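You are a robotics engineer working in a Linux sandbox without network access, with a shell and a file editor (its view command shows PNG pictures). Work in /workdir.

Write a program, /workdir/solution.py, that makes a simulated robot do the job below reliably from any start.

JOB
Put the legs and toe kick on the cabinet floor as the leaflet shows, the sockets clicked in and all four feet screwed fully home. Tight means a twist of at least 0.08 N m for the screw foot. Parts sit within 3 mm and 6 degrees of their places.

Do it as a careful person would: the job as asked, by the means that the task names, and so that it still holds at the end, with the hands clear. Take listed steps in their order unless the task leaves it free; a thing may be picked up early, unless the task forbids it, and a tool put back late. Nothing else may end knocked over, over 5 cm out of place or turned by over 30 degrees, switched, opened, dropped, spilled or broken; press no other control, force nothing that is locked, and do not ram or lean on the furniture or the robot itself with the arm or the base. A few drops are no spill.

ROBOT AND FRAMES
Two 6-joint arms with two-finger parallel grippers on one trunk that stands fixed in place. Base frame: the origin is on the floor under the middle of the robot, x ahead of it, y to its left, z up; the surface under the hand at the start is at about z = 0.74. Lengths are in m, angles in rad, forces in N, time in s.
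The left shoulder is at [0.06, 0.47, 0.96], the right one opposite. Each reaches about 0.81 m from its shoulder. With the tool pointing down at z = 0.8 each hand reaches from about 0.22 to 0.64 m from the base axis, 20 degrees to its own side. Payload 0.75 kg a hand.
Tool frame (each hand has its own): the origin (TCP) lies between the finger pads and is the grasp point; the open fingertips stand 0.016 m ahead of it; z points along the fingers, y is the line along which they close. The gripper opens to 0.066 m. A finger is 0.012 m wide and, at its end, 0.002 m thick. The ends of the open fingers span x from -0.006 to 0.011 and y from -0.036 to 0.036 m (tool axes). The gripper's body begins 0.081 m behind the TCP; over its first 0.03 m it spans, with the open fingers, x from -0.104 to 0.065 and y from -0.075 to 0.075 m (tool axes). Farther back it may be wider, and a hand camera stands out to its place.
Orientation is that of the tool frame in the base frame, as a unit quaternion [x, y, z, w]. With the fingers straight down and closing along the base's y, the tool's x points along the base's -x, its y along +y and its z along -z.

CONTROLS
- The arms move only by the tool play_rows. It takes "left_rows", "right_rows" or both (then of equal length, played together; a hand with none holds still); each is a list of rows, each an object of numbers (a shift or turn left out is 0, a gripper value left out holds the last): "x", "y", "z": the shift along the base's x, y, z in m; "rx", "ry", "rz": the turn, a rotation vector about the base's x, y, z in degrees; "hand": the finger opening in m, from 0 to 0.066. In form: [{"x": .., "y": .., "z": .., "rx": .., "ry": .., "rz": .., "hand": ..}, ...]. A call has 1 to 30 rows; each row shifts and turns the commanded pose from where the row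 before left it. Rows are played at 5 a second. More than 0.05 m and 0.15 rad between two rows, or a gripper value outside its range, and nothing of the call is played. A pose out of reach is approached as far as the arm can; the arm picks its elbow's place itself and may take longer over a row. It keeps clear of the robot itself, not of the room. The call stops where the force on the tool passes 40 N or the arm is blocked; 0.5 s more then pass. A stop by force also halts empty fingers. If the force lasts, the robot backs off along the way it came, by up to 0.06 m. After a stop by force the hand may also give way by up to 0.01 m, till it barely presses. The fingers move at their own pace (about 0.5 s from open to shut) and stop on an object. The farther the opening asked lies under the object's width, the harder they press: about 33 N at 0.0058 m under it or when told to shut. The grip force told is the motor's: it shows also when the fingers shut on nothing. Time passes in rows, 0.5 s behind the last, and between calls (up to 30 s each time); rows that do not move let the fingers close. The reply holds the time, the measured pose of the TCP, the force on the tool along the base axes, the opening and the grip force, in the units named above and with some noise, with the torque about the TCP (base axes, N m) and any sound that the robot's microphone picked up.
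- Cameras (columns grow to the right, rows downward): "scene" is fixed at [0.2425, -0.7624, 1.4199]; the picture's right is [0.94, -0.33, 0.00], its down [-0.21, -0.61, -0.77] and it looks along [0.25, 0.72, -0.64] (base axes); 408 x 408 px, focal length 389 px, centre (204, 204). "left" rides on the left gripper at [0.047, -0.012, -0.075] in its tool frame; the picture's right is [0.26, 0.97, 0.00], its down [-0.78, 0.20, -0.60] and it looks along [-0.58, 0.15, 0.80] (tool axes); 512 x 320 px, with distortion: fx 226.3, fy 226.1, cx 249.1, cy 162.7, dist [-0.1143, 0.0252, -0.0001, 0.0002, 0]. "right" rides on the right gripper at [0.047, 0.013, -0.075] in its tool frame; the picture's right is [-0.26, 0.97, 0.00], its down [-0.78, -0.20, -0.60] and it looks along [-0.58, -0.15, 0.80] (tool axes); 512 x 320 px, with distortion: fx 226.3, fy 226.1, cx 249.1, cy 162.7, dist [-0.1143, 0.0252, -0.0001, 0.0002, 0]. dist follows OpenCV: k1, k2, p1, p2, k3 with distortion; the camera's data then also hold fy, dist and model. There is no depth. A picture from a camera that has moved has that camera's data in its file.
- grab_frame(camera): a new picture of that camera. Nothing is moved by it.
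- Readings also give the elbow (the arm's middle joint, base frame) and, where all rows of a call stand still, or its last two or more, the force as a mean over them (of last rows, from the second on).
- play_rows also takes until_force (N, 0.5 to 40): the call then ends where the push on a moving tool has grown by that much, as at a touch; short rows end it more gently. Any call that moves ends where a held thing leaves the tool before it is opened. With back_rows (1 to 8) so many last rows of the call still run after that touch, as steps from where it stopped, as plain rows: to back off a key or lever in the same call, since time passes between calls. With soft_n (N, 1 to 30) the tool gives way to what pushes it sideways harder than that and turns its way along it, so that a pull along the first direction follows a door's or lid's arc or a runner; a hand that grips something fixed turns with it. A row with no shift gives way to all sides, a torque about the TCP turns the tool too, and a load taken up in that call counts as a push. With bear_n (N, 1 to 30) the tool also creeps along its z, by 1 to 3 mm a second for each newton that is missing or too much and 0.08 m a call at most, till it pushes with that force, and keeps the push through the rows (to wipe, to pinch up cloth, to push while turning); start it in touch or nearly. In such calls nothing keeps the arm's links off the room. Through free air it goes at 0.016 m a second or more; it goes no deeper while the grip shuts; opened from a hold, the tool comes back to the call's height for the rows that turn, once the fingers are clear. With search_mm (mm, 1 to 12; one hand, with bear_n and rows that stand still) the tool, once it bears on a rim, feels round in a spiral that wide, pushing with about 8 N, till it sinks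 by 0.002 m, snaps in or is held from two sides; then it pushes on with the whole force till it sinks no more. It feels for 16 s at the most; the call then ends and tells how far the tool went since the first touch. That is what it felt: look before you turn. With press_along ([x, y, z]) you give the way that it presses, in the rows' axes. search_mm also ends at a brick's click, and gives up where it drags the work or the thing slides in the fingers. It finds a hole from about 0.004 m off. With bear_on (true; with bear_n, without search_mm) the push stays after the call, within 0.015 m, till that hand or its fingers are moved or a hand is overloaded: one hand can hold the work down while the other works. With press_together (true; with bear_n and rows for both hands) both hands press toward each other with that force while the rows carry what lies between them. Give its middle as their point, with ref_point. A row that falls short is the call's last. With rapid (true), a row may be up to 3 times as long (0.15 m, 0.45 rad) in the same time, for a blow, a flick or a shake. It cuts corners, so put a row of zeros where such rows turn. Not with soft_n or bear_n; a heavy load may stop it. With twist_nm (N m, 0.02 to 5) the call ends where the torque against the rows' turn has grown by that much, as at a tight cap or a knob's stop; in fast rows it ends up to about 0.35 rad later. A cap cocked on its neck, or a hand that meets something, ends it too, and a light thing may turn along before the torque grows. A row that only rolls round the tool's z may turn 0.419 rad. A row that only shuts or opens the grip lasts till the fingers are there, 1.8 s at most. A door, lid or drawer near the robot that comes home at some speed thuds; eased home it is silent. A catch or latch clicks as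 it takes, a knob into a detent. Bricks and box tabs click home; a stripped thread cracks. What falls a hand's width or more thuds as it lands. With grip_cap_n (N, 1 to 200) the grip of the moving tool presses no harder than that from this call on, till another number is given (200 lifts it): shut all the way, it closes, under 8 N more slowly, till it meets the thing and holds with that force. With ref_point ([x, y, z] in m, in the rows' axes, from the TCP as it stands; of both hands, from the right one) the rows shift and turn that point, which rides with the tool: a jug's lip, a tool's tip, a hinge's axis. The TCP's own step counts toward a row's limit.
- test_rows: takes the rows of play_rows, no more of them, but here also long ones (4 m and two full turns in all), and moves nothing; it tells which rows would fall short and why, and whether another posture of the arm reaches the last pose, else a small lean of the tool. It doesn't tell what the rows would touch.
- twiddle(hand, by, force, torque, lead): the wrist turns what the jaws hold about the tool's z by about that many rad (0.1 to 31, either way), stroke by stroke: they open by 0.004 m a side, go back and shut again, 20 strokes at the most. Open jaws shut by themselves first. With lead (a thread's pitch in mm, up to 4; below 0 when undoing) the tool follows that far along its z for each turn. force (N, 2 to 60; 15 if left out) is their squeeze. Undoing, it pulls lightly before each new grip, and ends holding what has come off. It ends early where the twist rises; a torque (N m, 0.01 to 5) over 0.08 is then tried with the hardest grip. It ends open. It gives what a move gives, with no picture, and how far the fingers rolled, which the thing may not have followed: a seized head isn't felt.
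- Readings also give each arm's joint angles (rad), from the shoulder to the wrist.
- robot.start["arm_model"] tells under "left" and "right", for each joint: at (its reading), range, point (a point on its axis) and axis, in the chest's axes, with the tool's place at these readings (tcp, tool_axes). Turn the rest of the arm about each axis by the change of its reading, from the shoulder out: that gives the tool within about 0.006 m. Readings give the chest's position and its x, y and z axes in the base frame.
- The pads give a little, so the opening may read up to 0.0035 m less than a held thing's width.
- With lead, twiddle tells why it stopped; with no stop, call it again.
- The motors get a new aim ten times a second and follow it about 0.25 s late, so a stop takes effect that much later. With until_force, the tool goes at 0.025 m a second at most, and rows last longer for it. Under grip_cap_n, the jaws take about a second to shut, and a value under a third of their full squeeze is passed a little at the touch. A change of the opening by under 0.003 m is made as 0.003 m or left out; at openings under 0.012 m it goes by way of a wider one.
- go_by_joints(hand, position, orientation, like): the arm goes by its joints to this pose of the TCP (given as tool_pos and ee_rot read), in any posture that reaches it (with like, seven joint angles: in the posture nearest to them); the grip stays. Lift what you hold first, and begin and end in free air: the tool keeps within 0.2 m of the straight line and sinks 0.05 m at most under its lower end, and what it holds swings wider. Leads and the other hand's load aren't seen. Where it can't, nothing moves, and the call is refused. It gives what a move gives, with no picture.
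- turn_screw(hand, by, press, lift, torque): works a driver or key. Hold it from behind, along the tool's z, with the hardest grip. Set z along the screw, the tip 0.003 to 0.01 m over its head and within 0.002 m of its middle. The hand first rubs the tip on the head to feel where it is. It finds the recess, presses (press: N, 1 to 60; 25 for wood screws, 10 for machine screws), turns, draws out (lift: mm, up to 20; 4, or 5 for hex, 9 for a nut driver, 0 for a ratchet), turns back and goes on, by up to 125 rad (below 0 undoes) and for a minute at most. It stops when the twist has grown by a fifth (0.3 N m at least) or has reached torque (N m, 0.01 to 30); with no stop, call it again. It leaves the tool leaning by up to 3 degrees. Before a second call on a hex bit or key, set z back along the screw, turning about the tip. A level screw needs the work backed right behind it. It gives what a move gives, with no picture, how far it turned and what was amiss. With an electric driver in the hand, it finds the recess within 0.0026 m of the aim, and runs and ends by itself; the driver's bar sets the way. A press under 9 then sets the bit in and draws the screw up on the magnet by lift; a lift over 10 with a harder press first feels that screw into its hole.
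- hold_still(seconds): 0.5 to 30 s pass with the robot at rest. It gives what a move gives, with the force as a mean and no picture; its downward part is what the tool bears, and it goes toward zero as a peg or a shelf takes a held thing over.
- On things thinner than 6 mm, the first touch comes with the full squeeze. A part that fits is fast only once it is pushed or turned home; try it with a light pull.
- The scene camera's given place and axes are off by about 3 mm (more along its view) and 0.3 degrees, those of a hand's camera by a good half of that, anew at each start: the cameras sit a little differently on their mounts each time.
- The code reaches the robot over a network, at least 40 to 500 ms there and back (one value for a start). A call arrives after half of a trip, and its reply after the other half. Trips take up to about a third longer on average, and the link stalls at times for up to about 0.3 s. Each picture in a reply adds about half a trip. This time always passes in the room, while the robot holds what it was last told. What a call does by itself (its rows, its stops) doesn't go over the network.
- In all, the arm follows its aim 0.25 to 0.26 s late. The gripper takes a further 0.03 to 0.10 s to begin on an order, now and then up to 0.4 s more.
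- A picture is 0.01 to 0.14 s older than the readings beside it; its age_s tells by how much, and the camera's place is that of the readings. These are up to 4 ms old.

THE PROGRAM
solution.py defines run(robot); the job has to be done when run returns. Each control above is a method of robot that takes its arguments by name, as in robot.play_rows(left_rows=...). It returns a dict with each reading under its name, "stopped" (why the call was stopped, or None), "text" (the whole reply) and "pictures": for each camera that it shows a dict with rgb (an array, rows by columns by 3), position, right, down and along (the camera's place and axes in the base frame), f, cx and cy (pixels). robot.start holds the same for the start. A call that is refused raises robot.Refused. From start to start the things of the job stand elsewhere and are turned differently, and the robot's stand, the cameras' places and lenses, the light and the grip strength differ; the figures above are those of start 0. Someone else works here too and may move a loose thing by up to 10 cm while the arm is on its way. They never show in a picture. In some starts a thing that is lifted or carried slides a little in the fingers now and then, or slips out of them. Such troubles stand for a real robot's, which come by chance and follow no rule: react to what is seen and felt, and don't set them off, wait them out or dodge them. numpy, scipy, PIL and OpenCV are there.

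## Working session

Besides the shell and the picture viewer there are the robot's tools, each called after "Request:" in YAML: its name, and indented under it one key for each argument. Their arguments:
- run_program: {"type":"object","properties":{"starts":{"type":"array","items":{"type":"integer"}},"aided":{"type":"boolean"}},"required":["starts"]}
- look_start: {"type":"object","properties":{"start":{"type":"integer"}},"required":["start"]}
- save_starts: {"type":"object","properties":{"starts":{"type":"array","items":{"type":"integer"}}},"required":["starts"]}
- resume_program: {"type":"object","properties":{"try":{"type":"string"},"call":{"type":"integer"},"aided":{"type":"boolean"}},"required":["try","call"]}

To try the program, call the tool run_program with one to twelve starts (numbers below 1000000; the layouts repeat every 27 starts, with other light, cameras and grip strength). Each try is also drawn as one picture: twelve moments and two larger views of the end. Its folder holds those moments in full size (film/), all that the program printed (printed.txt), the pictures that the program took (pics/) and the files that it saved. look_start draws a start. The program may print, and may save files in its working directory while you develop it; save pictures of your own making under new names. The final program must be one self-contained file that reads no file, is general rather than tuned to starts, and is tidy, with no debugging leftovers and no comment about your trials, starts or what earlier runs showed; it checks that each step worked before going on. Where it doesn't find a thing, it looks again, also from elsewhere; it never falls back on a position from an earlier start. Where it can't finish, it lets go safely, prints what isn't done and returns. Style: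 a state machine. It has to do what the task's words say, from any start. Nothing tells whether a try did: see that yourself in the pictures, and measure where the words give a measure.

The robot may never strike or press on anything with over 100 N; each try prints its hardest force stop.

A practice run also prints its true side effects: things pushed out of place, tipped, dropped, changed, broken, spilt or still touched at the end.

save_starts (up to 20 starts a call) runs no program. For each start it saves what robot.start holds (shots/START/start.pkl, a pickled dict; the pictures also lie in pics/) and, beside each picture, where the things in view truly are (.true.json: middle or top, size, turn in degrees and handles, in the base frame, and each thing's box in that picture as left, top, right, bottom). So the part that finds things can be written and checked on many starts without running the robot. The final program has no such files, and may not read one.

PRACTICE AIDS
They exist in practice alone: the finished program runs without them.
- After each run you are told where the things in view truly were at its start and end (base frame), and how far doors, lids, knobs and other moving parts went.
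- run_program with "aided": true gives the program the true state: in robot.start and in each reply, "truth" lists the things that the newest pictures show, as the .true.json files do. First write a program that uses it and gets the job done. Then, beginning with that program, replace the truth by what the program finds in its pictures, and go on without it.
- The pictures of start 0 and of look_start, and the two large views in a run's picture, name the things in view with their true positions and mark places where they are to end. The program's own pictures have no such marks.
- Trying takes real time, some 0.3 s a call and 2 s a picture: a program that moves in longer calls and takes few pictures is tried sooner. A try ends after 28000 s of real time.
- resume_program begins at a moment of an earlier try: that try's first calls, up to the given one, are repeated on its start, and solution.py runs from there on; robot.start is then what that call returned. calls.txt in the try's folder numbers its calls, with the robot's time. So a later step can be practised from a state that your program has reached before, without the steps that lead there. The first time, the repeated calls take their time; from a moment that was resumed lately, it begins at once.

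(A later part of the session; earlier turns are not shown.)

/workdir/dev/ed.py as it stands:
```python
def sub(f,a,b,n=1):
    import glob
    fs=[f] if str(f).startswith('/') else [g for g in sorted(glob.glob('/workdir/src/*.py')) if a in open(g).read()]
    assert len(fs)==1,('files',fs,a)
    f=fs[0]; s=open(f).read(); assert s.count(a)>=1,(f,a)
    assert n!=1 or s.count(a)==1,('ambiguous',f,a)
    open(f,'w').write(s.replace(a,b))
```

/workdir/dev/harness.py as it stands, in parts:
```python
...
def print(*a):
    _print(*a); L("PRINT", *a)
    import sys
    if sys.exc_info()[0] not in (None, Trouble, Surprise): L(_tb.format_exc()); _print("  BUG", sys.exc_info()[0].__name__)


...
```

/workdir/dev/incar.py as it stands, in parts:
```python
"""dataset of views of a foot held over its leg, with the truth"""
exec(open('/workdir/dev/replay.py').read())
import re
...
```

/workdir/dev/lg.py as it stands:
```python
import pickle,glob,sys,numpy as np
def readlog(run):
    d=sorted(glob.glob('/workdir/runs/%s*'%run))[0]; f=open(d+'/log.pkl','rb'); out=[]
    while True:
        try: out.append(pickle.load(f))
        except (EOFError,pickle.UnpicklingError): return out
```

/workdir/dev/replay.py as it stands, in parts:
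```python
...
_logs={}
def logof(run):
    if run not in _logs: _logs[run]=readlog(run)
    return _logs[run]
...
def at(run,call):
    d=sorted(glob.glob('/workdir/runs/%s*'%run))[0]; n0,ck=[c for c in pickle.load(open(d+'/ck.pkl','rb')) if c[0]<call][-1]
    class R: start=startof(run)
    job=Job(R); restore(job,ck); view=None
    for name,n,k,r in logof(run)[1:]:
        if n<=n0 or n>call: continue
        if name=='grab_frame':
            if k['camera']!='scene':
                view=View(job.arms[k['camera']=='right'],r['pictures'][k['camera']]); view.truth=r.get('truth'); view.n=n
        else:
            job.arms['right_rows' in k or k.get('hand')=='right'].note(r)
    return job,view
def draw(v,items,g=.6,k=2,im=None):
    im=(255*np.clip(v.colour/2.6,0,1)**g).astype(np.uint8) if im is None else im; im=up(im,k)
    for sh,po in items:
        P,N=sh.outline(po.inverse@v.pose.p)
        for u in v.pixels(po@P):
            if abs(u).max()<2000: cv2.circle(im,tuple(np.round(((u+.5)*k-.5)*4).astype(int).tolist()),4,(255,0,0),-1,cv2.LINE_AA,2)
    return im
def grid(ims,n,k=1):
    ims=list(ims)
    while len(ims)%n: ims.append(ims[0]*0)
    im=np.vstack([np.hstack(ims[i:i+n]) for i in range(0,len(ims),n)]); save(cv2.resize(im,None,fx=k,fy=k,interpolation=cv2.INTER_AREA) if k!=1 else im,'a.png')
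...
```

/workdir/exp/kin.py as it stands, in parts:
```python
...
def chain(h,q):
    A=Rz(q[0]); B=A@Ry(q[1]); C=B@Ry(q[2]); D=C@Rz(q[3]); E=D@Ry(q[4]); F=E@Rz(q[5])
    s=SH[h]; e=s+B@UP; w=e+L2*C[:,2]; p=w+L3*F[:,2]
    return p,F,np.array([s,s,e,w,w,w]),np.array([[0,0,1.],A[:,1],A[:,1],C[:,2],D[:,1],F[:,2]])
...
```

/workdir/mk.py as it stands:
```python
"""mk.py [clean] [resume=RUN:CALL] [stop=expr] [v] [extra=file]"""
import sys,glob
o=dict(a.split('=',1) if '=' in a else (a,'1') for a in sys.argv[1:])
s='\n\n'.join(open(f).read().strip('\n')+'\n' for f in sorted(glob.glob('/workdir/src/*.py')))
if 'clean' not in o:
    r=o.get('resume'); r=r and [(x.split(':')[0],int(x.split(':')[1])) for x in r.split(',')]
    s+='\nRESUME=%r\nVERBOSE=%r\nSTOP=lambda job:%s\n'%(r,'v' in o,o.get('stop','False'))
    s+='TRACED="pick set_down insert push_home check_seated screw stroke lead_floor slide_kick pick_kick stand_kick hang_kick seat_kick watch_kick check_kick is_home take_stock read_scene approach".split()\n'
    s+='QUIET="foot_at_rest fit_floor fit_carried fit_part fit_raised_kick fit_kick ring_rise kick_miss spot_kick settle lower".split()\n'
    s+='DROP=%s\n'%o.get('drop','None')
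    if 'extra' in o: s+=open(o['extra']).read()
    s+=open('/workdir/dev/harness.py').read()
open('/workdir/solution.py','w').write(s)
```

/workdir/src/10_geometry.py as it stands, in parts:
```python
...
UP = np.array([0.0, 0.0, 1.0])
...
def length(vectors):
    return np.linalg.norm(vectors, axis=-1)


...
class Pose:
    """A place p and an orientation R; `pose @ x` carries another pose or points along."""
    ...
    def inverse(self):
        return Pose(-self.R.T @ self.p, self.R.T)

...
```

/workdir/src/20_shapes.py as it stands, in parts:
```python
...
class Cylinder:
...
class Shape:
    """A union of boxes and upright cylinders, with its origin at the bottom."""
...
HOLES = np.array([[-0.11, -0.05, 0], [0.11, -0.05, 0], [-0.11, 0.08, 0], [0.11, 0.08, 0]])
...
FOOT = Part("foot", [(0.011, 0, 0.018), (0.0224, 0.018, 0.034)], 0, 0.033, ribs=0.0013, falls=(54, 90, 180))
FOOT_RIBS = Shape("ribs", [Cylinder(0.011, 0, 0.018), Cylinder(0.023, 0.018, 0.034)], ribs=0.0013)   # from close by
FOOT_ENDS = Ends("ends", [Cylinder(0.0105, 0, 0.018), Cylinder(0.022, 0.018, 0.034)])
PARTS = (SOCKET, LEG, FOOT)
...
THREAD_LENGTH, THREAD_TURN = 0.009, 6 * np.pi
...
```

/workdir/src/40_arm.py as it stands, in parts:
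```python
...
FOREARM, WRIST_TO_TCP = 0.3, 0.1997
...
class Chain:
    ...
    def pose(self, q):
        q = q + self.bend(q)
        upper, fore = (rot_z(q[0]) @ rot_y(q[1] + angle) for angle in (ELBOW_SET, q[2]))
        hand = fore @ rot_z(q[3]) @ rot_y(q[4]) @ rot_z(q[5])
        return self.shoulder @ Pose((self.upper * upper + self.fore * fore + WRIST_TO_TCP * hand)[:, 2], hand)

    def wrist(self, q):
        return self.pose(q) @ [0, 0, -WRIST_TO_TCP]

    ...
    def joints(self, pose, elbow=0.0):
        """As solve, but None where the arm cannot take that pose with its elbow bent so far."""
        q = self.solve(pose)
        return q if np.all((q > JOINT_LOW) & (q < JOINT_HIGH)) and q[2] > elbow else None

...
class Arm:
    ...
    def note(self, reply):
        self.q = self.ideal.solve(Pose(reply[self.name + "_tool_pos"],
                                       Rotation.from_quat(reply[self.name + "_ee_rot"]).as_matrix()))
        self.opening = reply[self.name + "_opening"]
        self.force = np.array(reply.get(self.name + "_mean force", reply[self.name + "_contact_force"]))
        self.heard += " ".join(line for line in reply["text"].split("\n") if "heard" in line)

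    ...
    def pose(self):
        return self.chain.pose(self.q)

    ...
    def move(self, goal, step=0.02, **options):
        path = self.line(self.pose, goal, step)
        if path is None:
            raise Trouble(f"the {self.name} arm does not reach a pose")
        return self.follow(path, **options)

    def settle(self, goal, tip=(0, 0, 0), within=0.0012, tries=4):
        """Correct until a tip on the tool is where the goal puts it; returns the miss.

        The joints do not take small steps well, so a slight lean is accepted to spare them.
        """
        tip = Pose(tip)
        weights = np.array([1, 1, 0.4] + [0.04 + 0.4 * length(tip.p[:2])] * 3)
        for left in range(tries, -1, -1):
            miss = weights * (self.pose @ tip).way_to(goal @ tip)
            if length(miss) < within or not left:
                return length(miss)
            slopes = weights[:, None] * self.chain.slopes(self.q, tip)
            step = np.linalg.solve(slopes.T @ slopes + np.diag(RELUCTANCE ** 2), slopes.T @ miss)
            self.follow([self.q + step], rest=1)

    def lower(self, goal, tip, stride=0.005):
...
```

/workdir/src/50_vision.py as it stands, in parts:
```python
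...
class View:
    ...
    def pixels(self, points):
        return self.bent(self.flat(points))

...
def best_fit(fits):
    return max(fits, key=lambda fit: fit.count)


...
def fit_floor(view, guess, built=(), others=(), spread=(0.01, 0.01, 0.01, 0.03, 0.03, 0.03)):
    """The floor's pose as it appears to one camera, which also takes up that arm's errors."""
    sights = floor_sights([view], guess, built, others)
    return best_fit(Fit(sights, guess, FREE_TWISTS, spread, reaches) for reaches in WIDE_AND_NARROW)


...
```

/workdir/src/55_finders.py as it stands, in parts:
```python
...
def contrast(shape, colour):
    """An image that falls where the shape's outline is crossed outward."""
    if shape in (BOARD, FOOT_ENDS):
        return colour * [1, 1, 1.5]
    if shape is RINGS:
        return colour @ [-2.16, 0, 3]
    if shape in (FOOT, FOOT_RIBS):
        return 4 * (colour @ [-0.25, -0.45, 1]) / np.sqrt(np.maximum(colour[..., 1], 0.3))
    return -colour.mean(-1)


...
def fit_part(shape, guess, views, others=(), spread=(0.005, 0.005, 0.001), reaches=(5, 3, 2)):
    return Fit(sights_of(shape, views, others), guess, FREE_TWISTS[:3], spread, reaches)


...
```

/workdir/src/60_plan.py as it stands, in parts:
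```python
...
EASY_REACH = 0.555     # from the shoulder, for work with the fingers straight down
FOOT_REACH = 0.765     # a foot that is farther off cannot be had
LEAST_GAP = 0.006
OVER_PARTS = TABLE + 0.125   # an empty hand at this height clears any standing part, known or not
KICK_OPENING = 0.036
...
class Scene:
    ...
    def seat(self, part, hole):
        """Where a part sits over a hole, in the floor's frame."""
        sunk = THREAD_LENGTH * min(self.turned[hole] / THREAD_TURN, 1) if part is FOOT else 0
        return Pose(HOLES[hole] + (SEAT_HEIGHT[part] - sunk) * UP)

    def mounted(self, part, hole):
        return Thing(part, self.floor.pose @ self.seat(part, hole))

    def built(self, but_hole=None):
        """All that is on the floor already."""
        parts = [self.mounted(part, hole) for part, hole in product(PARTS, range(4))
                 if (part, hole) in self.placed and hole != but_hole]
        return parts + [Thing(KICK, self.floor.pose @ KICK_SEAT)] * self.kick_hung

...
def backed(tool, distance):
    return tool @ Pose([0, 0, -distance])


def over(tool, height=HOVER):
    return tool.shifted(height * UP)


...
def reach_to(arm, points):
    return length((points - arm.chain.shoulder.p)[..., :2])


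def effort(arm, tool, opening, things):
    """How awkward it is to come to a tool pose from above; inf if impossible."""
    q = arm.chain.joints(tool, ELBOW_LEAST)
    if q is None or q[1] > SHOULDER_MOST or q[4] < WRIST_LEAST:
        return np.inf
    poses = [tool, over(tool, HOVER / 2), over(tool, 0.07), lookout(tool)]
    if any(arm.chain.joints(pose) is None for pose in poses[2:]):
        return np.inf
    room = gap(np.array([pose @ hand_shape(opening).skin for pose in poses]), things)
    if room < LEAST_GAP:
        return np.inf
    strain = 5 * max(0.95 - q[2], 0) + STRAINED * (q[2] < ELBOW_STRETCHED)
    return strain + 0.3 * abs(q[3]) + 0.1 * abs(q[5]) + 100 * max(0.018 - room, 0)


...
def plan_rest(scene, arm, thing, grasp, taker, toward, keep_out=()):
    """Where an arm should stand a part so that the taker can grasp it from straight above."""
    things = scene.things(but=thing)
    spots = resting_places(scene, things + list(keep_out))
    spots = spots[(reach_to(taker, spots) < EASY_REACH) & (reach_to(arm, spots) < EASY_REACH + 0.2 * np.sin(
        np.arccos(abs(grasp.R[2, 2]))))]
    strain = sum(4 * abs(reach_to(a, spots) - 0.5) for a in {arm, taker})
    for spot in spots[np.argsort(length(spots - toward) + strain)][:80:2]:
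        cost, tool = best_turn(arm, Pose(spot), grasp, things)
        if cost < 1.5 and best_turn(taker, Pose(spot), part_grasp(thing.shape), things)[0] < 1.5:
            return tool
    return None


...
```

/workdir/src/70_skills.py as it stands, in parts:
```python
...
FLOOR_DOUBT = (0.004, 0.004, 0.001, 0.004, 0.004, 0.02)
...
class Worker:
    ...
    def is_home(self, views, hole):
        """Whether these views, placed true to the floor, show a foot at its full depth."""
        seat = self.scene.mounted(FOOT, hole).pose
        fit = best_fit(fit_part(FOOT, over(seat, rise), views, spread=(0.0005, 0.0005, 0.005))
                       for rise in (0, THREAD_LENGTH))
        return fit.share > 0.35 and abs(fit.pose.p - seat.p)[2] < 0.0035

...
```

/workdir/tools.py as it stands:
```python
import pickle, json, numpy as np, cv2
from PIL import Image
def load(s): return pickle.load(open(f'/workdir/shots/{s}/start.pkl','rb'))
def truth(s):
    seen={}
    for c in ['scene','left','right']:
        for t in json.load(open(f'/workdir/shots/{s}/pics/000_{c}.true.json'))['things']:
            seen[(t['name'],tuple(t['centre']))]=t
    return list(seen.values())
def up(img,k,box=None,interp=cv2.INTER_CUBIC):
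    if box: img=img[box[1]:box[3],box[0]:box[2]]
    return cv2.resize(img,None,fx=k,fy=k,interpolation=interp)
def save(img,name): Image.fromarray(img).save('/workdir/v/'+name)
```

Request:
resume_program:
  try: "054_start54"
  call: 437
  aided: true

```text
start 54: the program ran to its end; ended at 2010 s after 362 calls; force stops 1, the hardest at 40 N; side effects: none; picture: runs/060_start54/film.png
truly, at the start (base frame, m): cabinet floor middle [0.408, 0.037, 0.749], turned -101.0 degrees; cabinet leg middle [0.629, 0.429, 0.782], turned -72.0 degrees; cabinet leg middle [0.471, 0.452, 0.782], turned -34.0 degrees; cabinet leg middle [0.721, -0.281, 0.782], turned -111.0 degrees; cabinet leg middle [0.453, -0.429, 0.782], turned 62.0 degrees; toe kick middle [0.617, 0.027, 0.781], turned 88.0 degrees; leg socket middle [0.403, 0.329, 0.76], turned 139.0 degrees; leg socket middle [0.627, 0.292, 0.76], turned 30.0 degrees; leg socket middle [0.302, 0.388, 0.76], turned -102.0 degrees; leg socket middle [0.511, 0.27, 0.76], turned -166.0 degrees; screw foot middle [0.532, -0.268, 0.757], turned -169.0 degrees; screw foot middle [0.332, -0.361, 0.757], turned -41.0 degrees; screw foot middle [0.413, -0.222, 0.757], turned -118.0 degrees; screw foot middle [0.329, -0.244, 0.757], turned -93.0 degrees; leaflet middle [0.802, 0.055, 0.873], turned -87.0 degrees
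truly, at the end (base frame, m): cabinet floor middle [0.404, 0.04, 0.749], turned -100.0 degrees; cabinet leg middle [0.501, 0.134, 0.806], turned 165.0 degrees; cabinet leg middle [0.374, 0.157, 0.806], turned -106.0 degrees; cabinet leg middle [0.335, -0.06, 0.806], turned 19.0 degrees; cabinet leg middle [0.463, -0.082, 0.806], turned 161.0 degrees; toe kick middle [0.345, 0.051, 0.799], turned -100.0 degrees; leg socket middle [0.502, 0.134, 0.768], turned 35.0 degrees; leg socket middle [0.335, -0.06, 0.768], turned -22.0 degrees; leg socket middle [0.463, -0.083, 0.768], turned -104.0 degrees; leg socket middle [0.374, 0.157, 0.768], turned 144.0 degrees; screw foot middle [0.463, -0.082, 0.856], turned -6.0 degrees; screw foot middle [0.335, -0.06, 0.856], turned 5.0 degrees; screw foot middle [0.374, 0.157, 0.856], turned 22.0 degrees; screw foot middle [0.501, 0.134, 0.856], turned 24.0 degrees
FEET: a foot lies otherwise than was thought
FEET: a foot lies otherwise than was thought
FEET: a foot lies otherwise than was thought
FEET: a foot lies otherwise than was thought
FEET: a foot lies otherwise than was thought
solution.py:1291: RuntimeWarning: invalid value encountered in arccos
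  np.arccos(abs(grasp.R[2, 2]))))]
troubles 0 calls 799
```

Request:
resume_program:
  try: "054_start57"
  call: 540
  aided: true

```text
start 57: the program ran to its end; ended at 1928 s after 281 calls; force stops 1, the hardest at 40 N; side effects: none; picture: runs/061_start57/film.png
truly, at the start (base frame, m): cabinet floor middle [0.399, 0.023, 0.749], turned -89.0 degrees; cabinet leg middle [0.509, 0.34, 0.782], turned -134.0 degrees; cabinet leg middle [0.619, 0.396, 0.782], turned -179.0 degrees; cabinet leg middle [0.472, -0.265, 0.782], turned 87.0 degrees; cabinet leg middle [0.339, -0.303, 0.782], turned -152.0 degrees; toe kick middle [0.621, 0.02, 0.781], turned -90.0 degrees; leg socket middle [0.326, 0.276, 0.76], turned -72.0 degrees; leg socket middle [0.382, 0.38, 0.76], turned -32.0 degrees; leg socket middle [0.517, 0.239, 0.76], turned -107.0 degrees; leg socket middle [0.467, 0.447, 0.76], turned -93.0 degrees; screw foot middle [0.335, -0.207, 0.757], turned -104.0 degrees; screw foot middle [0.552, -0.347, 0.757], turned 103.0 degrees; screw foot middle [0.465, -0.2, 0.757], turned -75.0 degrees; screw foot middle [0.475, -0.348, 0.757], turned -52.0 degrees
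truly, at the end (base frame, m): cabinet floor middle [0.367, 0.007, 0.749], turned -89.0 degrees; cabinet leg middle [0.445, 0.118, 0.806], turned 125.0 degrees; cabinet leg middle [0.315, 0.116, 0.806], turned 136.0 degrees; cabinet leg middle [0.448, -0.102, 0.806], turned 169.0 degrees; cabinet leg middle [0.318, -0.104, 0.806], turned -131.0 degrees; toe kick middle [0.307, 0.006, 0.799], turned -89.0 degrees; leg socket middle [0.315, 0.116, 0.768], turned -102.0 degrees; leg socket middle [0.318, -0.104, 0.768], turned -72.0 degrees; leg socket middle [0.445, 0.118, 0.768], turned 165.0 degrees; leg socket middle [0.448, -0.102, 0.768], turned -99.0 degrees; screw foot middle [0.318, -0.104, 0.856], turned -128.0 degrees; screw foot middle [0.445, 0.118, 0.856], turned 50.0 degrees; screw foot middle [0.448, -0.102, 0.856], turned -6.0 degrees; screw foot middle [0.315, 0.116, 0.856], turned -156.0 degrees
FEET: the foot is not where it was
FEET: a foot lies otherwise than was thought
FEET: a foot lies otherwise than was thought
solution.py:1291: RuntimeWarning: invalid value encountered in arccos
  np.arccos(abs(grasp.R[2, 2]))))]
troubles 1 calls 821
```

Request:
resume_program:
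  try: "054_start60"
  call: 429
  aided: true

```text
start 60: the program ran to its end; ended at 1905 s after 380 calls; force stops 0; side effects: none; picture: runs/062_start60/film.png
truly, at the start (base frame, m): cabinet floor middle [0.41, -0.066, 0.749], turned -89.0 degrees; cabinet leg middle [0.591, 0.113, 0.782], turned 110.0 degrees; cabinet leg middle [0.659, 0.175, 0.782], turned 112.0 degrees; cabinet leg middle [0.296, -0.392, 0.782], turned -22.0 degrees; cabinet leg middle [0.383, -0.325, 0.782], turned 174.0 degrees; toe kick middle [0.621, -0.08, 0.781], turned -90.0 degrees; leg socket middle [0.588, 0.229, 0.76], turned -6.0 degrees; leg socket middle [0.578, 0.321, 0.76], turned -8.0 degrees; leg socket middle [0.462, 0.192, 0.76], turned -12.0 degrees; leg socket middle [0.353, 0.277, 0.76], turned -31.0 degrees; screw foot middle [0.646, -0.366, 0.757], turned -143.0 degrees; screw foot middle [0.527, -0.294, 0.757], turned 63.0 degrees; screw foot middle [0.375, -0.523, 0.757], turned 131.0 degrees; screw foot middle [0.518, -0.374, 0.757], turned 96.0 degrees
truly, at the end (base frame, m): cabinet floor middle [0.355, -0.014, 0.749], turned -92.0 degrees; cabinet leg middle [0.439, 0.093, 0.806], turned 38.0 degrees; cabinet leg middle [0.309, 0.098, 0.806], turned 83.0 degrees; cabinet leg middle [0.302, -0.122, 0.806], turned 20.0 degrees; cabinet leg middle [0.432, -0.127, 0.806], turned -85.0 degrees; toe kick middle [0.295, -0.011, 0.799], turned -92.0 degrees; leg socket middle [0.302, -0.123, 0.768], turned -47.0 degrees; leg socket middle [0.439, 0.093, 0.768], turned -109.0 degrees; leg socket middle [0.309, 0.097, 0.768], turned -36.0 degrees; leg socket middle [0.432, -0.127, 0.768], turned 4.0 degrees; screw foot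 middle [0.439, 0.093, 0.856], turned 92.0 degrees; screw foot middle [0.302, -0.122, 0.856], turned -44.0 degrees; screw foot middle [0.309, 0.098, 0.856], turned 67.0 degrees; screw foot middle [0.432, -0.127, 0.856], turned 96.0 degrees
FEET: a foot lies otherwise than was thought
FEET: a foot lies otherwise than was thought
FEET: a foot lies otherwise than was thought
FEET: a foot lies otherwise than was thought
FEET: a foot lies otherwise than was thought
FEET: a foot lies otherwise than was thought
troubles 0 calls 809
```

Request:
resume_program:
  try: "054_start63"
  call: 388
  aided: true

```text
start 63: the program ran to its end; ended at 2265 s after 472 calls; force stops 0; side effects: none; picture: runs/063_start63/film.png
truly, at the start (base frame, m): cabinet floor middle [0.425, -0.055, 0.749], turned -88.0 degrees; cabinet leg middle [0.486, 0.17, 0.782], turned -100.0 degrees; cabinet leg middle [0.405, 0.147, 0.782], turned 49.0 degrees; cabinet leg middle [0.588, -0.304, 0.782], turned -21.0 degrees; cabinet leg middle [0.429, -0.427, 0.782], turned 130.0 degrees; toe kick middle [0.621, -0.08, 0.781], turned -90.0 degrees; leg socket middle [0.409, 0.276, 0.76], turned 27.0 degrees; leg socket middle [0.313, 0.247, 0.76], turned 146.0 degrees; leg socket middle [0.618, 0.19, 0.76], turned 60.0 degrees; leg socket middle [0.512, 0.341, 0.76], turned 48.0 degrees; screw foot middle [0.56, -0.414, 0.757], turned -130.0 degrees; screw foot middle [0.335, -0.443, 0.757], turned -125.0 degrees; screw foot middle [0.456, -0.287, 0.757], turned -1.0 degrees; screw foot middle [0.343, -0.279, 0.757], turned -15.0 degrees
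truly, at the end (base frame, m): cabinet floor middle [0.349, -0.05, 0.749], turned -77.0 degrees; cabinet leg middle [0.276, 0.046, 0.806], turned -128.0 degrees; cabinet leg middle [0.402, 0.075, 0.806], turned -18.0 degrees; cabinet leg middle [0.451, -0.139, 0.806], turned 92.0 degrees; cabinet leg middle [0.325, -0.168, 0.806], turned -160.0 degrees; toe kick middle [0.29, -0.063, 0.799], turned -77.0 degrees; leg socket middle [0.451, -0.139, 0.768], turned 70.0 degrees; leg socket middle [0.275, 0.046, 0.768], turned 147.0 degrees; leg socket middle [0.324, -0.168, 0.768], turned 37.0 degrees; leg socket middle [0.402, 0.075, 0.768], turned -40.0 degrees; screw foot middle [0.451, -0.139, 0.856], turned -130.0 degrees; screw foot middle [0.325, -0.168, 0.856], turned -97.0 degrees; screw foot middle [0.402, 0.075, 0.856], turned 121.0 degrees; screw foot middle [0.276, 0.046, 0.856], turned -98.0 degrees
FEET: the right hand did not get to its grasp
FEET: a foot lies otherwise than was thought
FEET: a foot lies otherwise than was thought
FEET: a foot lies otherwise than was thought
solution.py:1291: RuntimeWarning: invalid value encountered in arccos
  np.arccos(abs(grasp.R[2, 2]))))]
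CHECK: a foot is not fully home
CHECK: a foot is not fully home
CHECK: a foot is not fully home
troubles 4 calls 860
```

```bash
cd /workdir && grep -n "arccos\|arcsin" src/*.py | cut -c1-170; for r in 060 061; do grep -B4 "stopped.*force" runs/${r}_*/log.txt | cut -c1-230; echo; done; sed -n '/STEP CHECK/,$p' runs/063_start63/log.txt | grep -A3 "> is_home" | grep -v "^--\|  #" | cut -c1-120 | head -40; grep -B12 "did not get to its grasp" runs/063_start63/log.txt | cut -c1-170 | head -30
```

```text
src/10_geometry.py:105:        return np.arccos(np.clip(self.R[2, 2], -1, 1))
src/20_shapes.py:38:                out = rot_z(sign * np.arccos(self.radius / length(eye[:2]))) @ unit(eye * [1, 1, 0])
src/40_arm.py:64:        elbow = np.arccos(np.clip(cosine, -1, 1))
src/40_arm.py:70:                      np.arccos(np.clip(hand[2, 2], -1, 1)), np.arctan2(hand[2, 1], -hand[2, 0])])
src/60_plan.py:183:        np.arccos(abs(grasp.R[2, 2]))))]


> is_home [view,view] 0 #717
  =fit_part#717 <[277.1  49.3 838.1] y-76.9 l0.0> share 0.61 n 93
  =fit_part#717 <[277.3  49.2 845.9] y-76.9 l0.0> share 0.44 n 65
  = True
> is_home [view,view] 2 #717
  =fit_part#717 <[402.9  79.  837.3] y-76.9 l0.0> share 0.65 n 69
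  =fit_part#717 <[402.6  79.  842. ] y-76.9 l0.0> share 0.39 n 41
  = True
> is_home [view,view] 1 #723
  =fit_part#723 <[ 327.1 -164.3  838.6] y-76.9 l0.0> share 0.60 n 92
  =fit_part#723 <[ 327.3 -164.5  846.4] y-76.9 l0.0> share 0.40 n 62
  = True
> is_home [view,view] 3 #723
  =fit_part#723 <[ 453.2 -135.1  839.9] y-76.9 l0.0> share 0.42 n 42
  =fit_part#723 <[ 453.2 -134.8  846. ] y-76.9 l0.0> share 0.50 n 46
  = False
> is_home [view,view] 0 #762
  =fit_part#762 <[277.2  49.4 838.4] y-76.8 l0.0> share 0.57 n 88
  =fit_part#762 <[277.6  49.5 846. ] y-76.8 l0.0> share 0.36 n 55
  = True
> is_home [view,view] 2 #762
  =fit_part#762 <[402.8  79.8 837.7] y-76.8 l0.0> share 0.71 n 76
  =fit_part#762 <[402.4  79.3 842.8] y-76.8 l0.0> share 0.39 n 41
  = True
> is_home [view,view] 1 #768
  =fit_part#768 <[ 327.2 -163.9  838.2] y-76.8 l0.0> share 0.60 n 92
  =fit_part#768 <[ 327.6 -164.1  846.5] y-76.8 l0.0> share 0.43 n 66
  = True
> is_home [view,view] 3 #768
  =fit_part#768 <[ 453.  -134.5  846.2] y-76.8 l0.0> share 0.51 n 50
  =fit_part#768 <[ 453.1 -134.5  846.2] y-76.8 l0.0> share 0.48 n 47
  = False
> is_home [view,view] 0 #807
  =fit_part#807 <[277.1  49.4 838. ] y-76.8 l0.0> share 0.61 n 94
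  =fit_part#807 <[277.3  49.4 846.2] y-76.8 l0.0> share 0.38 n 59
  = True
> is_home [view,view] 2 #807
  =fit_part#807 <[402.8  79.6 837.6] y-76.8 l0.0> share 0.63 n 72
  =fit_part#807 <[403.1  79.7 844.5] y-76.8 l0.0> share 0.36 n 38
  = True
> pick R foot@<[ 284.  -268.8  762.4] y87.3 l90.0> <[ 294.7 -269.3  773.7] y-2.7 l45.0> #453
  #455 t1106 r 21  p [ 257.2 -259.9  849.8] F [0.3 2.  6.7] M [-17. -26. -26.] o66.0  right hand out of reach, approached as far as the arm can: row 18 (row 18: the arm w
  =fit_part#456 <[ 308.4 -272.7  739.5] y0.0 l0.0> share 0.39 n 22
  =foot_at_rest#456 <[ 287.1 -270.1  760. ] y-2.7 l90.0>
  #457 t1110 r 18  p [ 295.5 -265.3  845.4] F [1.6 2.2 6. ] M [-18. -22. -24.] o66.0  right hand out of reach, approached as far as the arm can: row 14 (row 14: the arm w
  > approach R <[ 297.8 -270.6  771.3] y-2.7 l45.0> [   0.    0. 1000.] #457
    #458 t1111 r 5  p [ 295.4 -265.4  845.1] F [1.2 0.9 5.6] M [-16. -22. -22.] o66.0  right hand out of reach, approached as far as the arm can: row 1 (row 1: the arm wo
    #459 t1112 r 14  p [ 294.7 -266.2  844.2] F [1.8 2.5 4.7] M [-16. -30. -15.] o66.0  right hand out of reach, approached as far as the arm can: row 1 (row 1: the arm w
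      #460 t1113 r 5  p [ 293.8 -266.   843.3] F [0.4 1.6 2.9] M [-17. -30.  -6.] o66.0  right hand out of reach, approached as far as the arm can: row 1 (row 1: the arm 
      #462 t1116 r 5  p [ 204.9 -345.4  820.8] F [ 4.3  8.8 -9.1] M [36. -1. 13.] o66.0  right hand out of reach, approached as far as the arm can: row 3 (row 3: the arm 
      #463 t1117 r 6  p [ 203.9 -346.3  821.3] F [ 5.4  8.  -9.1] M [33. -1.  9.] o66.0  right hand out of reach, approached as far as the arm can: row 1 (row 1: the arm 
    =settle#463 127.2
PRINT FEET: the right hand did not get to its grasp
```

```bash
cd /workdir && grep -h "#455 " runs/063_start63/log.txt | cut -c80-700; for r in runs/04[2-9]* runs/05[0-57-9]* runs/06*; do n=$(grep -c "out of reach" $r/log.txt 2>/dev/null); [ "$n" != 0 ] && echo -n "$(basename $r):$n "; done; echo; cat runs/04[2-9]*/log.txt runs/05[0-57-9]*/log.txt runs/06*/log.txt | grep -o "row [0-9]*: [^)]*" | sed 's/[0-9.]\+/N/g' | cut -c1-150 | sort | uniq -c | sort -rn | head; grep -h "stopped\|40 N" runs/060*/log.txt runs/061*/log.txt | cut -c1-260 | head; grep -n "stop" runs/060*/calls.txt runs/061*/calls.txt | cut -c1-200 | head -5
```

```text
o66.0  right hand out of reach, approached as far as the arm can: row 18 (row 18: the arm would meet the robot's body; short by 0.014 m and 0.0 rad)
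045_start28:1 063_start63:8 
      8 row N: the arm would meet the robot's body; short by N m and N rad
      1 row N: joint N at its end (N is at the shoulder
```

```bash
cd /workdir && cat > /tmp/a.py <<'E'
exec(open('/workdir/dev/replay.py').read())
cs=[n for name,n,k,r in logof('063')[1:] if name=='grab_frame' and 717<n<=723]; print(cs); ims=[]
for c in cs:
    job,v=at('063',c); sc=job.scene
    fl=fit_floor(v,sc.floor.pose,sc.built(),[],FLOOR_DOUBT); v.pose=sc.floor.pose@fl.pose.inverse@v.pose
    p=sc.mounted(FOOT,3).pose; u=v.pixels(p@(.02*UP)).astype(int)
    crop=lambda im:np.pad(im,((300,300),(300,300),(0,0)))[5*u[1]+100:5*u[1]+500,5*u[0]+100:5*u[0]+500]
    cc=contrast(FOOT,v.colour); cc=np.repeat((255*np.clip((cc-.2)/2.2,0,1)).astype(np.uint8)[...,None],3,2)
    ims+=[crop(draw(v,[(FOOT,p)],k=5)),crop(draw(v,[(FOOT,over(p,.007))],k=5)),crop(draw(v,[],k=5,im=cc))]
grid(ims,3)
E
python /tmp/a.py
```

```text
[720, 723]
```

View /workdir/v/a.png

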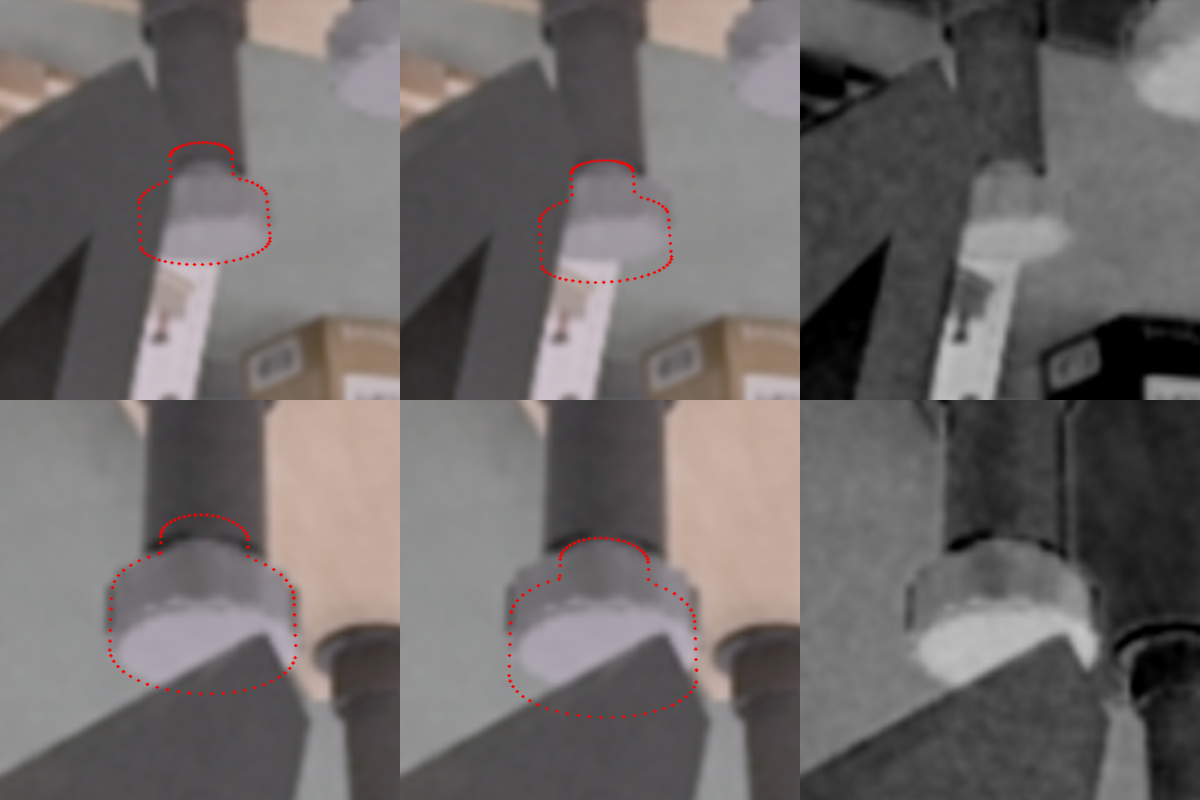

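```bash
cd /workdir && sed -n 1,100p src/40_arm.py | grep -v "^$" | sed -n 1,85p; cat > /tmp/a.py <<'E'
exec(open('/workdir/dev/replay.py').read())
import re
for c in (455,457,458,460,462):
    job,v=at('063',c); a=job.arms[1]; print(c,a.chain.wrist(a.q)*1000,np.degrees(a.q))
# least wrist x in ordinary runs
for run in ['054_start%d'%s for s in range(54,66)]+['059','060','061','062']:
    job,_=at(run,logof(run)[-1][1]); W=[]
    for name,n,k,r in logof(run)[1:]:
        if name=='play_rows':
            a=job.arms['right_rows' in k]; a.note(r); W.append(a.chain.wrist(a.q)*[1,a.side,1])
    W=np.array(W); print(run,W[W[:,0].argmin()]*1000,W[length(W[:,:2]).argmin()]*1000); _logs.clear()
E
python /tmp/a.py
```

```text
# ---------------------------------------------------------------- arms
UPPER_ARM, ELBOW_SET = np.hypot(0.05955, 0.3), np.arctan2(0.05955, 0.3)
FOREARM, WRIST_TO_TCP = 0.3, 0.1997
JOINT_LOW = np.array([-2.9, -1.2, 0.42, -2.9, -1.7, -2.95])
JOINT_HIGH = np.array([2.9, 1.24, 2.9, 2.9, 2.1, 2.95])
SHOULDER_MOST, WRIST_LEAST = 1.21, 0.11
# The straighter the elbow, the larger is the force that the joints' friction reads as.
ELBOW_LEAST, ELBOW_STRETCHED, ELBOW_ON_THE_WAY = 0.58, 0.8, 0.84
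STIFFNESS = np.array([32, 200, 170, 7.8, 28, 7.8])
RELUCTANCE = np.array([0.05, 0.1, 0.04, 0.03, 0.03, 0.01])
QUIVER = 0.001 * UP    # a row that shifts this little makes the arm take up small turns in full
OPEN = 0.066
# How far the true arm may differ from its readings: joint zeros, bending under its own weight,
# link lengths, lean and place of the shoulder, place and aim of the camera.
ERROR_SPREAD = np.repeat([0.02, 0.05, 0.02, 0.01, 0.003, 0.006, 0.006, 0.002, 0.005], [3, 3, 2, 2, 2, 2, 3, 3, 3])
def weight_on(q):
    """Measures of the gravity torque on the second to fifth joint."""
    upper, fore = q[1] + ELBOW_SET, q[1] + q[2]
    hand = np.cos(q[4]) * np.sin(fore) + np.sin(q[4]) * np.cos(q[3]) * np.cos(fore)
    elbow = 1.27 * FOREARM * np.sin(fore) + 0.054 * hand
    return np.array([2.05 * UPPER_ARM * np.sin(upper) + elbow, elbow,
                     -np.sin(q[3]) * np.sin(q[4]) * np.sin(fore),
                     np.cos(q[4]) * np.cos(q[3]) * np.sin(fore) + np.sin(q[4]) * np.cos(fore)])
def sag(q):
    """How far the joints hang beyond their aim."""
    return np.array([0, 0.005 + 0.026 * weight_on(q)[0], 0.006, 0, 0, 0])
def stiction(q):
    """How far the aim must lead a joint before it moves."""
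    return np.array([0.003, 0.008 + 0.014 * weight_on(q)[0], 0.006, 0.003, 0.003, 0.004])
class Chain:
    """Kinematics of one arm, from its joint readings to its tool, with a set of errors."""
    def __init__(self, side, errors=0 * ERROR_SPREAD):
        self.errors = errors
        self.shoulder = Pose(errors[14:17] + [0.06, 0.47 * side, 0.96], matrix_of([*errors[12:14], 0]))
        self.upper, self.fore = UPPER_ARM + errors[10], FOREARM + errors[11]
    def bend(self, q):
        return self.errors[:6] + np.r_[0, self.errors[6:10] * (weight_on(q) - [0.6, 0.35, 0, 0]), 0]
    def pose(self, q):
        q = q + self.bend(q)
        upper, fore = (rot_z(q[0]) @ rot_y(q[1] + angle) for angle in (ELBOW_SET, q[2]))
        hand = fore @ rot_z(q[3]) @ rot_y(q[4]) @ rot_z(q[5])
        return self.shoulder @ Pose((self.upper * upper + self.fore * fore + WRIST_TO_TCP * hand)[:, 2], hand)
    def wrist(self, q):
        return self.pose(q) @ [0, 0, -WRIST_TO_TCP]
    def solve(self, pose):
        """Joint readings for a tool pose, elbow up; a stretched arm if it is too far."""
        pose = self.shoulder.inverse @ pose
        wrist = pose @ [0, 0, -WRIST_TO_TCP]
        cosine = (wrist @ wrist - self.upper ** 2 - self.fore ** 2) / (2 * self.upper * self.fore)
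        elbow = np.arccos(np.clip(cosine, -1, 1))
        upper = (np.arctan2(length(wrist[:2]), wrist[2])
                 - np.arctan2(self.fore * np.sin(elbow), self.upper + self.fore * np.cos(elbow)))
        swing = np.arctan2(wrist[1], wrist[0])
        hand = (rot_z(swing) @ rot_y(upper + elbow)).T @ pose.R
        q = np.array([swing, upper - ELBOW_SET, elbow + ELBOW_SET, np.arctan2(hand[1, 2], hand[0, 2]),
                      np.arccos(np.clip(hand[2, 2], -1, 1)), np.arctan2(hand[2, 1], -hand[2, 0])])
        return q - self.bend(q - self.bend(q))
    def joints(self, pose, elbow=0.0):
        """As solve, but None where the arm cannot take that pose with its elbow bent so far."""
        q = self.solve(pose)
        return q if np.all((q > JOINT_LOW) & (q < JOINT_HIGH)) and q[2] > elbow else None
    def slopes(self, q, tip=Pose([0, 0, 0])):
        """How a frame on the tool shifts and turns with each joint."""
        here = self.pose(q) @ tip
        return np.array([here.way_to(self.pose(q + 1e-4 * d) @ tip) / 1e-4 for d in np.eye(6)]).T
def camera_pose(picture):
    axes = np.array([picture["right"], picture["down"], picture["along"]], float).T
    return Pose(picture["position"], Rotation.from_matrix(axes).as_matrix())
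class Arm:
    """One arm: its readings, and moves that allow for the sag and friction of its joints."""
    def __init__(self, robot, name):
        self.robot, self.name = robot, name
        self.side = 1 if name == "left" else -1
        self.ideal = self.chain = Chain(self.side)
        self.heard, self.mat = "", None
        self.carried = None  # a Thing whose pose is in the tool frame
        self.note(robot.start)
        self.mount = self.ideal.pose(self.q).inverse @ camera_pose(robot.start["pictures"][name])
        self.aim, self.lead = self.q - sag(self.q), np.zeros(6)
455 [ 115.2 -260.6  986.7] [ 76.4   4.5 149.1 -78.3  46.7 -38.6]
457 [ 157.4 -263.7  986.2] [ 65.9   6.  146.9 -83.8  41.4 -42.7]
458 [ 157.3 -264.1  985.9] [ 65.9   6.  146.9 -84.   41.3 -42.7]
460 [ 156.3 -264.7  984.8] [ 66.    6.2 147.2 -84.1  41.2 -42. ]
462 [ 153.7 -285.7 1003.7] [ 64.3  -1.1 150.6 -32.7  45.1 -88.6]
054_start54 [ 206.9  314.5 1144.9] [ 266.9   51.  1211.6]
054_start55 [ 168.3  359.7 1144.8] [ 276.     2.1 1041.1]
054_start56 [ 195.2  364.  1145.2] [ 292.5   57.2 1212.9]
054_start57 [ 167.9  353.1 1144. ] [ 257.5   61.1 1214.4]
054_start58 [ 173.   320.9 1143.7] [248.5  35.3 984.9]
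054_start59 [ 175.6  359.6 1144.2] [281.7 -19.1 988.6]
054_start60 [ 161.6  372.6 1144.6] [ 263.4   23.  1078. ]
054_start61 [ 147.   345.5 1145.4] [ 233.8   15.3 1205.5]
054_start62 [ 192.8  338.8 1145.8] [ 298.3   12.5 1071. ]
054_start63 [ 155.9  416.5 1145.2] [ 265.7   63.  1041.2]
054_start64 [ 188.   355.9 1145.7] [ 294.2   33.7 1207. ]
054_start65 [ 165.1  371.4 1144.8] [ 245.8   86.6 1014.9]
059 [ 170.9  362.  1145.6] [ 247.6   55.9 1221.3]
060 [ 208.2  314.9 1144.9] [ 243.8   56.5 1219.9]
061 [ 167.4  368.4 1144. ] [ 247.5   57.7 1219.9]
062 [ 163.8  370.  1146. ] [320.3   9.7 994.7]
```

```bash
cd /workdir && cat > /tmp/e.py <<'E'
exec(open('/workdir/dev/ed.py').read())
sub(0,'''    spots = spots[(reach_to(taker, spots) < EASY_REACH) & (reach_to(arm, spots) < EASY_REACH + 0.2 * np.sin(
        np.arccos(abs(grasp.R[2, 2]))))]
''','''    gained = WRIST_TO_TCP * length(grasp.R[:2, 2])
    spots = spots[(reach_to(taker, spots) < EASY_REACH) & (reach_to(arm, spots) < EASY_REACH + gained)]
''')
sub(0,'''    if any(arm.chain.joints(pose) is None for pose in poses[2:]):
        return np.inf
''','''    if any(arm.chain.joints(pose) is None or backed(pose, WRIST_TO_TCP).p[0] < TRUNK_ROOM for pose in poses[2:]):
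        return np.inf
''')
sub(0,'''LEAST_GAP = 0.006
''','''TRUNK_ROOM = 0.2       # how far ahead a wrist stays when it works down at the table
LEAST_GAP = 0.006
''')
sub(0,'''                return length(miss)
            slopes = weights''','''                return length(miss)
            if length(miss) > 0.02:
                self.move(goal, step=0.012, rest=1)
                continue
            slopes = weights''')
sub(0,'''FOOT_RIBS = Shape("ribs", [Cylinder(0.011, 0, 0.018), Cylinder(0.023, 0.018, 0.034)], ribs=0.0013)   # from close by
''','''FOOT_HEAD = Shape("head", FOOT.pieces[1:], ribs=FOOT.ribs)
FOOT_RIBS = Shape("ribs", [FOOT.pieces[0], Cylinder(0.023, 0.018, 0.034)], ribs=FOOT.ribs)   # as seen from close by
''')
sub(0,'''    if shape in (FOOT, FOOT_RIBS):''','''    if shape in (FOOT, FOOT_HEAD, FOOT_RIBS):''')
E
python /tmp/e.py; cat > /tmp/a.py <<'E'
exec(open('/workdir/dev/replay.py').read())
import re
R=[]
for d in sorted(glob.glob('runs/054_*')+glob.glob('runs/057_*')+glob.glob('runs/059_*')+glob.glob('runs/06[0-3]_*')+glob.glob('runs/044_*')):
    run=os.path.basename(d); txt=open(d+'/log.txt').read()
    for hole,c in re.findall(r'> is_home \[view,view\] (\d) #(\d+)',txt)[:4]:
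        hole,c=int(hole),int(c); cs=[n for name,n,k,r in logof(run)[1:] if name=='grab_frame' and n<=c][-2:]; vs=[]
        for c in cs:
            job,v=at(run,c); sc=job.scene
            fl=fit_floor(v,sc.floor.pose,sc.built(),[],FLOOR_DOUBT); v.pose=sc.floor.pose@fl.pose.inverse@v.pose; vs.append(v)
        true=sc.mounted(FOOT,hole).pose.p[2]; seat=sc.floor.pose@Pose(HOLES[hole]+.09*UP); row=[]
        for shape in (FOOT,FOOT_HEAD):
            f=best_fit(fit_part(shape,over(seat,rise),vs,spread=(.0005,.0005,.005)) for rise in (0,THREAD_LENGTH)); row+=[(f.pose.p[2]-true)*1000,f.share]
        R.append([(true-seat.p[2])*1000]+row)
    _logs.clear()
R=np.array(R)
for sel in (R[:,0]<2,R[:,0]>2): print(sel.sum(),np.round(R[sel].mean(0),2).tolist(),np.round(R[sel].min(0),2).tolist(),np.round(R[sel].max(0),2).tolist())
E
python /tmp/a.py; grep -n "stop" runs/060*/calls.txt | head -3 | cut -c1-200; tail -3 runs/060*/calls.txt | cut -c1-200
```

```text
56 [0.0, -0.84, 0.59, -0.93, 0.83] [0.0, -1.98, 0.4, -2.14, 0.64] [0.0, 0.15, 0.69, -0.2, 0.95]
20 [9.0, -0.88, 0.59, -1.07, 0.79] [9.0, -1.67, 0.42, -1.86, 0.56] [9.0, -0.03, 0.75, -0.6, 0.94]
797 1999.6 s grab_frame
798 2006.6 s play_rows
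799 2010.2 s play_rows
```

```bash
cd /workdir && cat > /tmp/e.py <<'E'
exec(open('/workdir/dev/ed.py').read())
sub(0,'''        fit = best_fit(fit_part(FOOT, over(seat, rise), views, spread=(0.0005, 0.0005, 0.005))''','''        fit = best_fit(fit_part(FOOT_HEAD, over(seat, rise), views, spread=(0.0005, 0.0005, 0.005))''')
sub(0,'''        return fit.share > 0.35 and abs(fit.pose.p - seat.p)[2] < 0.0035''','''        return fit.share > 0.4 and (fit.pose.p - seat.p)[2] < 0.003''')
E
python /tmp/e.py; cat dev/ps.sh; cat dev/stress.py | head -60; cat dev/stress2.py | head -50
```

```text
#!/bin/bash
cd /workdir; export OMP_NUM_THREADS=1 OPENBLAS_NUM_THREADS=1
python plansim.py $(seq 0 2 26) > /tmp/p0.txt 2>&1 & python plansim.py $(seq 1 2 25) > /tmp/p1.txt 2>&1; wait; sort -n /tmp/p0.txt /tmp/p1.txt | cut -c1-260 | sed 's/KICK.s0 t0 l0 .HUNG//'
import sys; sys.path.insert(0,'/workdir')
import plansim as P
from plansim import *
base=truth
E=json.load(open('/workdir/dev/edges.json'))
NAMES=('cabinet leg','leg socket','screw foot')
def frame(n):
    """table offset of a layout: x of the rack, y of the middle"""
    T=base(n); P_=np.array([t['centre'][:2] for t in T if t['name'] in NAMES])
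    return np.array([E[str(n)],(P_[:,1].min()+P_[:,1].max())/2])
def synth(seed):
    r=np.random.default_rng(seed); a=int(r.integers(27)); m=r.choice([-1,1])
    big=[dict(t) for t in base(a) if t['name'] in('cabinet floor','toe kick')]
    things=[]
    for t in big:
        if t['name']=='cabinet floor':
            t['centre']=list(np.array(t['centre'])+[*r.normal(0,.008,2),0]); t['yaw']+=r.normal(0,2)
        p=upright(*t['centre'][:2],yaw=np.radians(t['yaw']))
        things.append(Thing(FLOOR,p) if t['name']=='cabinet floor' else Thing(KICK,p@Pose([0,-.026,0])))
    f=[t for t in things if t.shape is FLOOR][0].pose
    things.append(Thing(Shape("rack", [Box([0, -0.16, 0], [0.09, 0.16, 0.03])]), upright((f@FLOOR.skin)[:,0].max() + 0.002, f.p[1])))
    out=list(big)
    for name,shape in zip(NAMES,(LEG,SOCKET,FOOT)):
        k=0
        while k<4:
            b=int(r.integers(27)); t=r.choice([t for t in base(b) if t['name']==name])
            c=np.array(t['centre'][:2])-frame(b)+frame(a)+r.normal(0,.006,2)
            if min(np.hypot(c[0]-.06,c[1]-s*.47) for s in(1,-1))>.75 or abs(c[1])>.55 or c[0]<E[str(a)]+.03: continue
            th=Thing(shape,upright(*c))
            if min(o.distance(th.skin).min() for o in things)<.02: continue
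            things.append(th); out.append(dict(name=name,centre=[*c,0],yaw=0)); k+=1
    for t in out:
        t['centre']=[t['centre'][0],t['centre'][1]*m,0]
        if m<0: t['yaw']=180-t['yaw']
    return a,m,out
if __name__=='__main__':
    for seed in range(int(sys.argv[1]),int(sys.argv[2])):
        a,m,T=synth(seed); P.truth=lambda n:T
        t0=time.time()
        j=Sim(a if a!=20 else 19); j.MOST_STEPS=60; j.run()
        print(seed,'lay',a,m,'%.0fs'%(time.time()-t0),' '.join(j.log) if 'FAIL' in j.log else '%d ops '%len(j.log)+' '.join(l for l in j.log if 'K' in l or 'FL' in l),flush=True)
import sys; sys.path.insert(0,'/workdir'); sys.path.insert(0,'/workdir/dev')
import stress as S, plansim as P
from plansim import *
for seed in range(int(sys.argv[1]),int(sys.argv[2])):
    r=np.random.default_rng(seed+1000)
    a=int(r.choice([n for n in range(27) if n!=20])); T=[dict(t) for t in S.base(a)]
    k=[t for t in T if t['name']=='toe kick'][0]; c0=np.array(k['centre'])
    others=[]
    for t in T:
        p=upright(*t['centre'][:2],yaw=np.radians(t['yaw']))
        if t['name']=='cabinet floor': others.append(Thing(FLOOR,p))
        elif t['name'] in S.NAMES: others.append(Thing(dict(zip(S.NAMES,(LEG,SOCKET,FOOT)))[t['name']],p))
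    for _ in range(500):
        c=c0+[*r.uniform(-.08,.08,2),0]; yaw=r.choice([-90,90])+r.uniform(-20,20)
        th=Thing(KICK,upright(*c[:2],yaw=np.radians(yaw))@Pose([0,-.026,0]))
        if c[0]<.73 and min(th.distance(o.skin).min() for o in others)>.01: break
    k['centre']=list(c); k['yaw']=yaw; P.truth=lambda n:T
    t0=time.time(); j=Sim(a); j.MOST_STEPS=60; j.run()
    print(seed,'lay',a,np.round(c[:2],2),round(yaw),'%.0fs'%(time.time()-t0),'%d ops '%len(j.log)+' '.join(l for l in j.log if 'K' in l or 'FL' in l or 'FAIL' in l),flush=True)
```

```bash
cd /workdir && python mk.py clean && time dev/ps.sh > /tmp/ps.txt; grep -c FAIL /tmp/ps.txt; wc -l < /tmp/ps.txt; export OMP_NUM_THREADS=1 OPENBLAS_NUM_THREADS=1; (timeout 420 python dev/stress.py 0 60 > /tmp/s1.txt 2>&1 & timeout 420 python dev/stress2.py 0 60 > /tmp/s2.txt 2>&1; wait); wc -l /tmp/s1.txt /tmp/s2.txt; grep -h "FAIL\|Error" /tmp/s1.txt /tmp/s2.txt | cut -c1-300
```

```text
0
27
   55 /tmp/s1.txt
   54 /tmp/s2.txt
  109 total
real	1m25.703s
user	2m46.143s
sys	0m0.128s
```

```bash
cd /workdir && rm -rf src_bak6 && cp -r src src_bak6 && python mk.py
```

```text
(no output)
```

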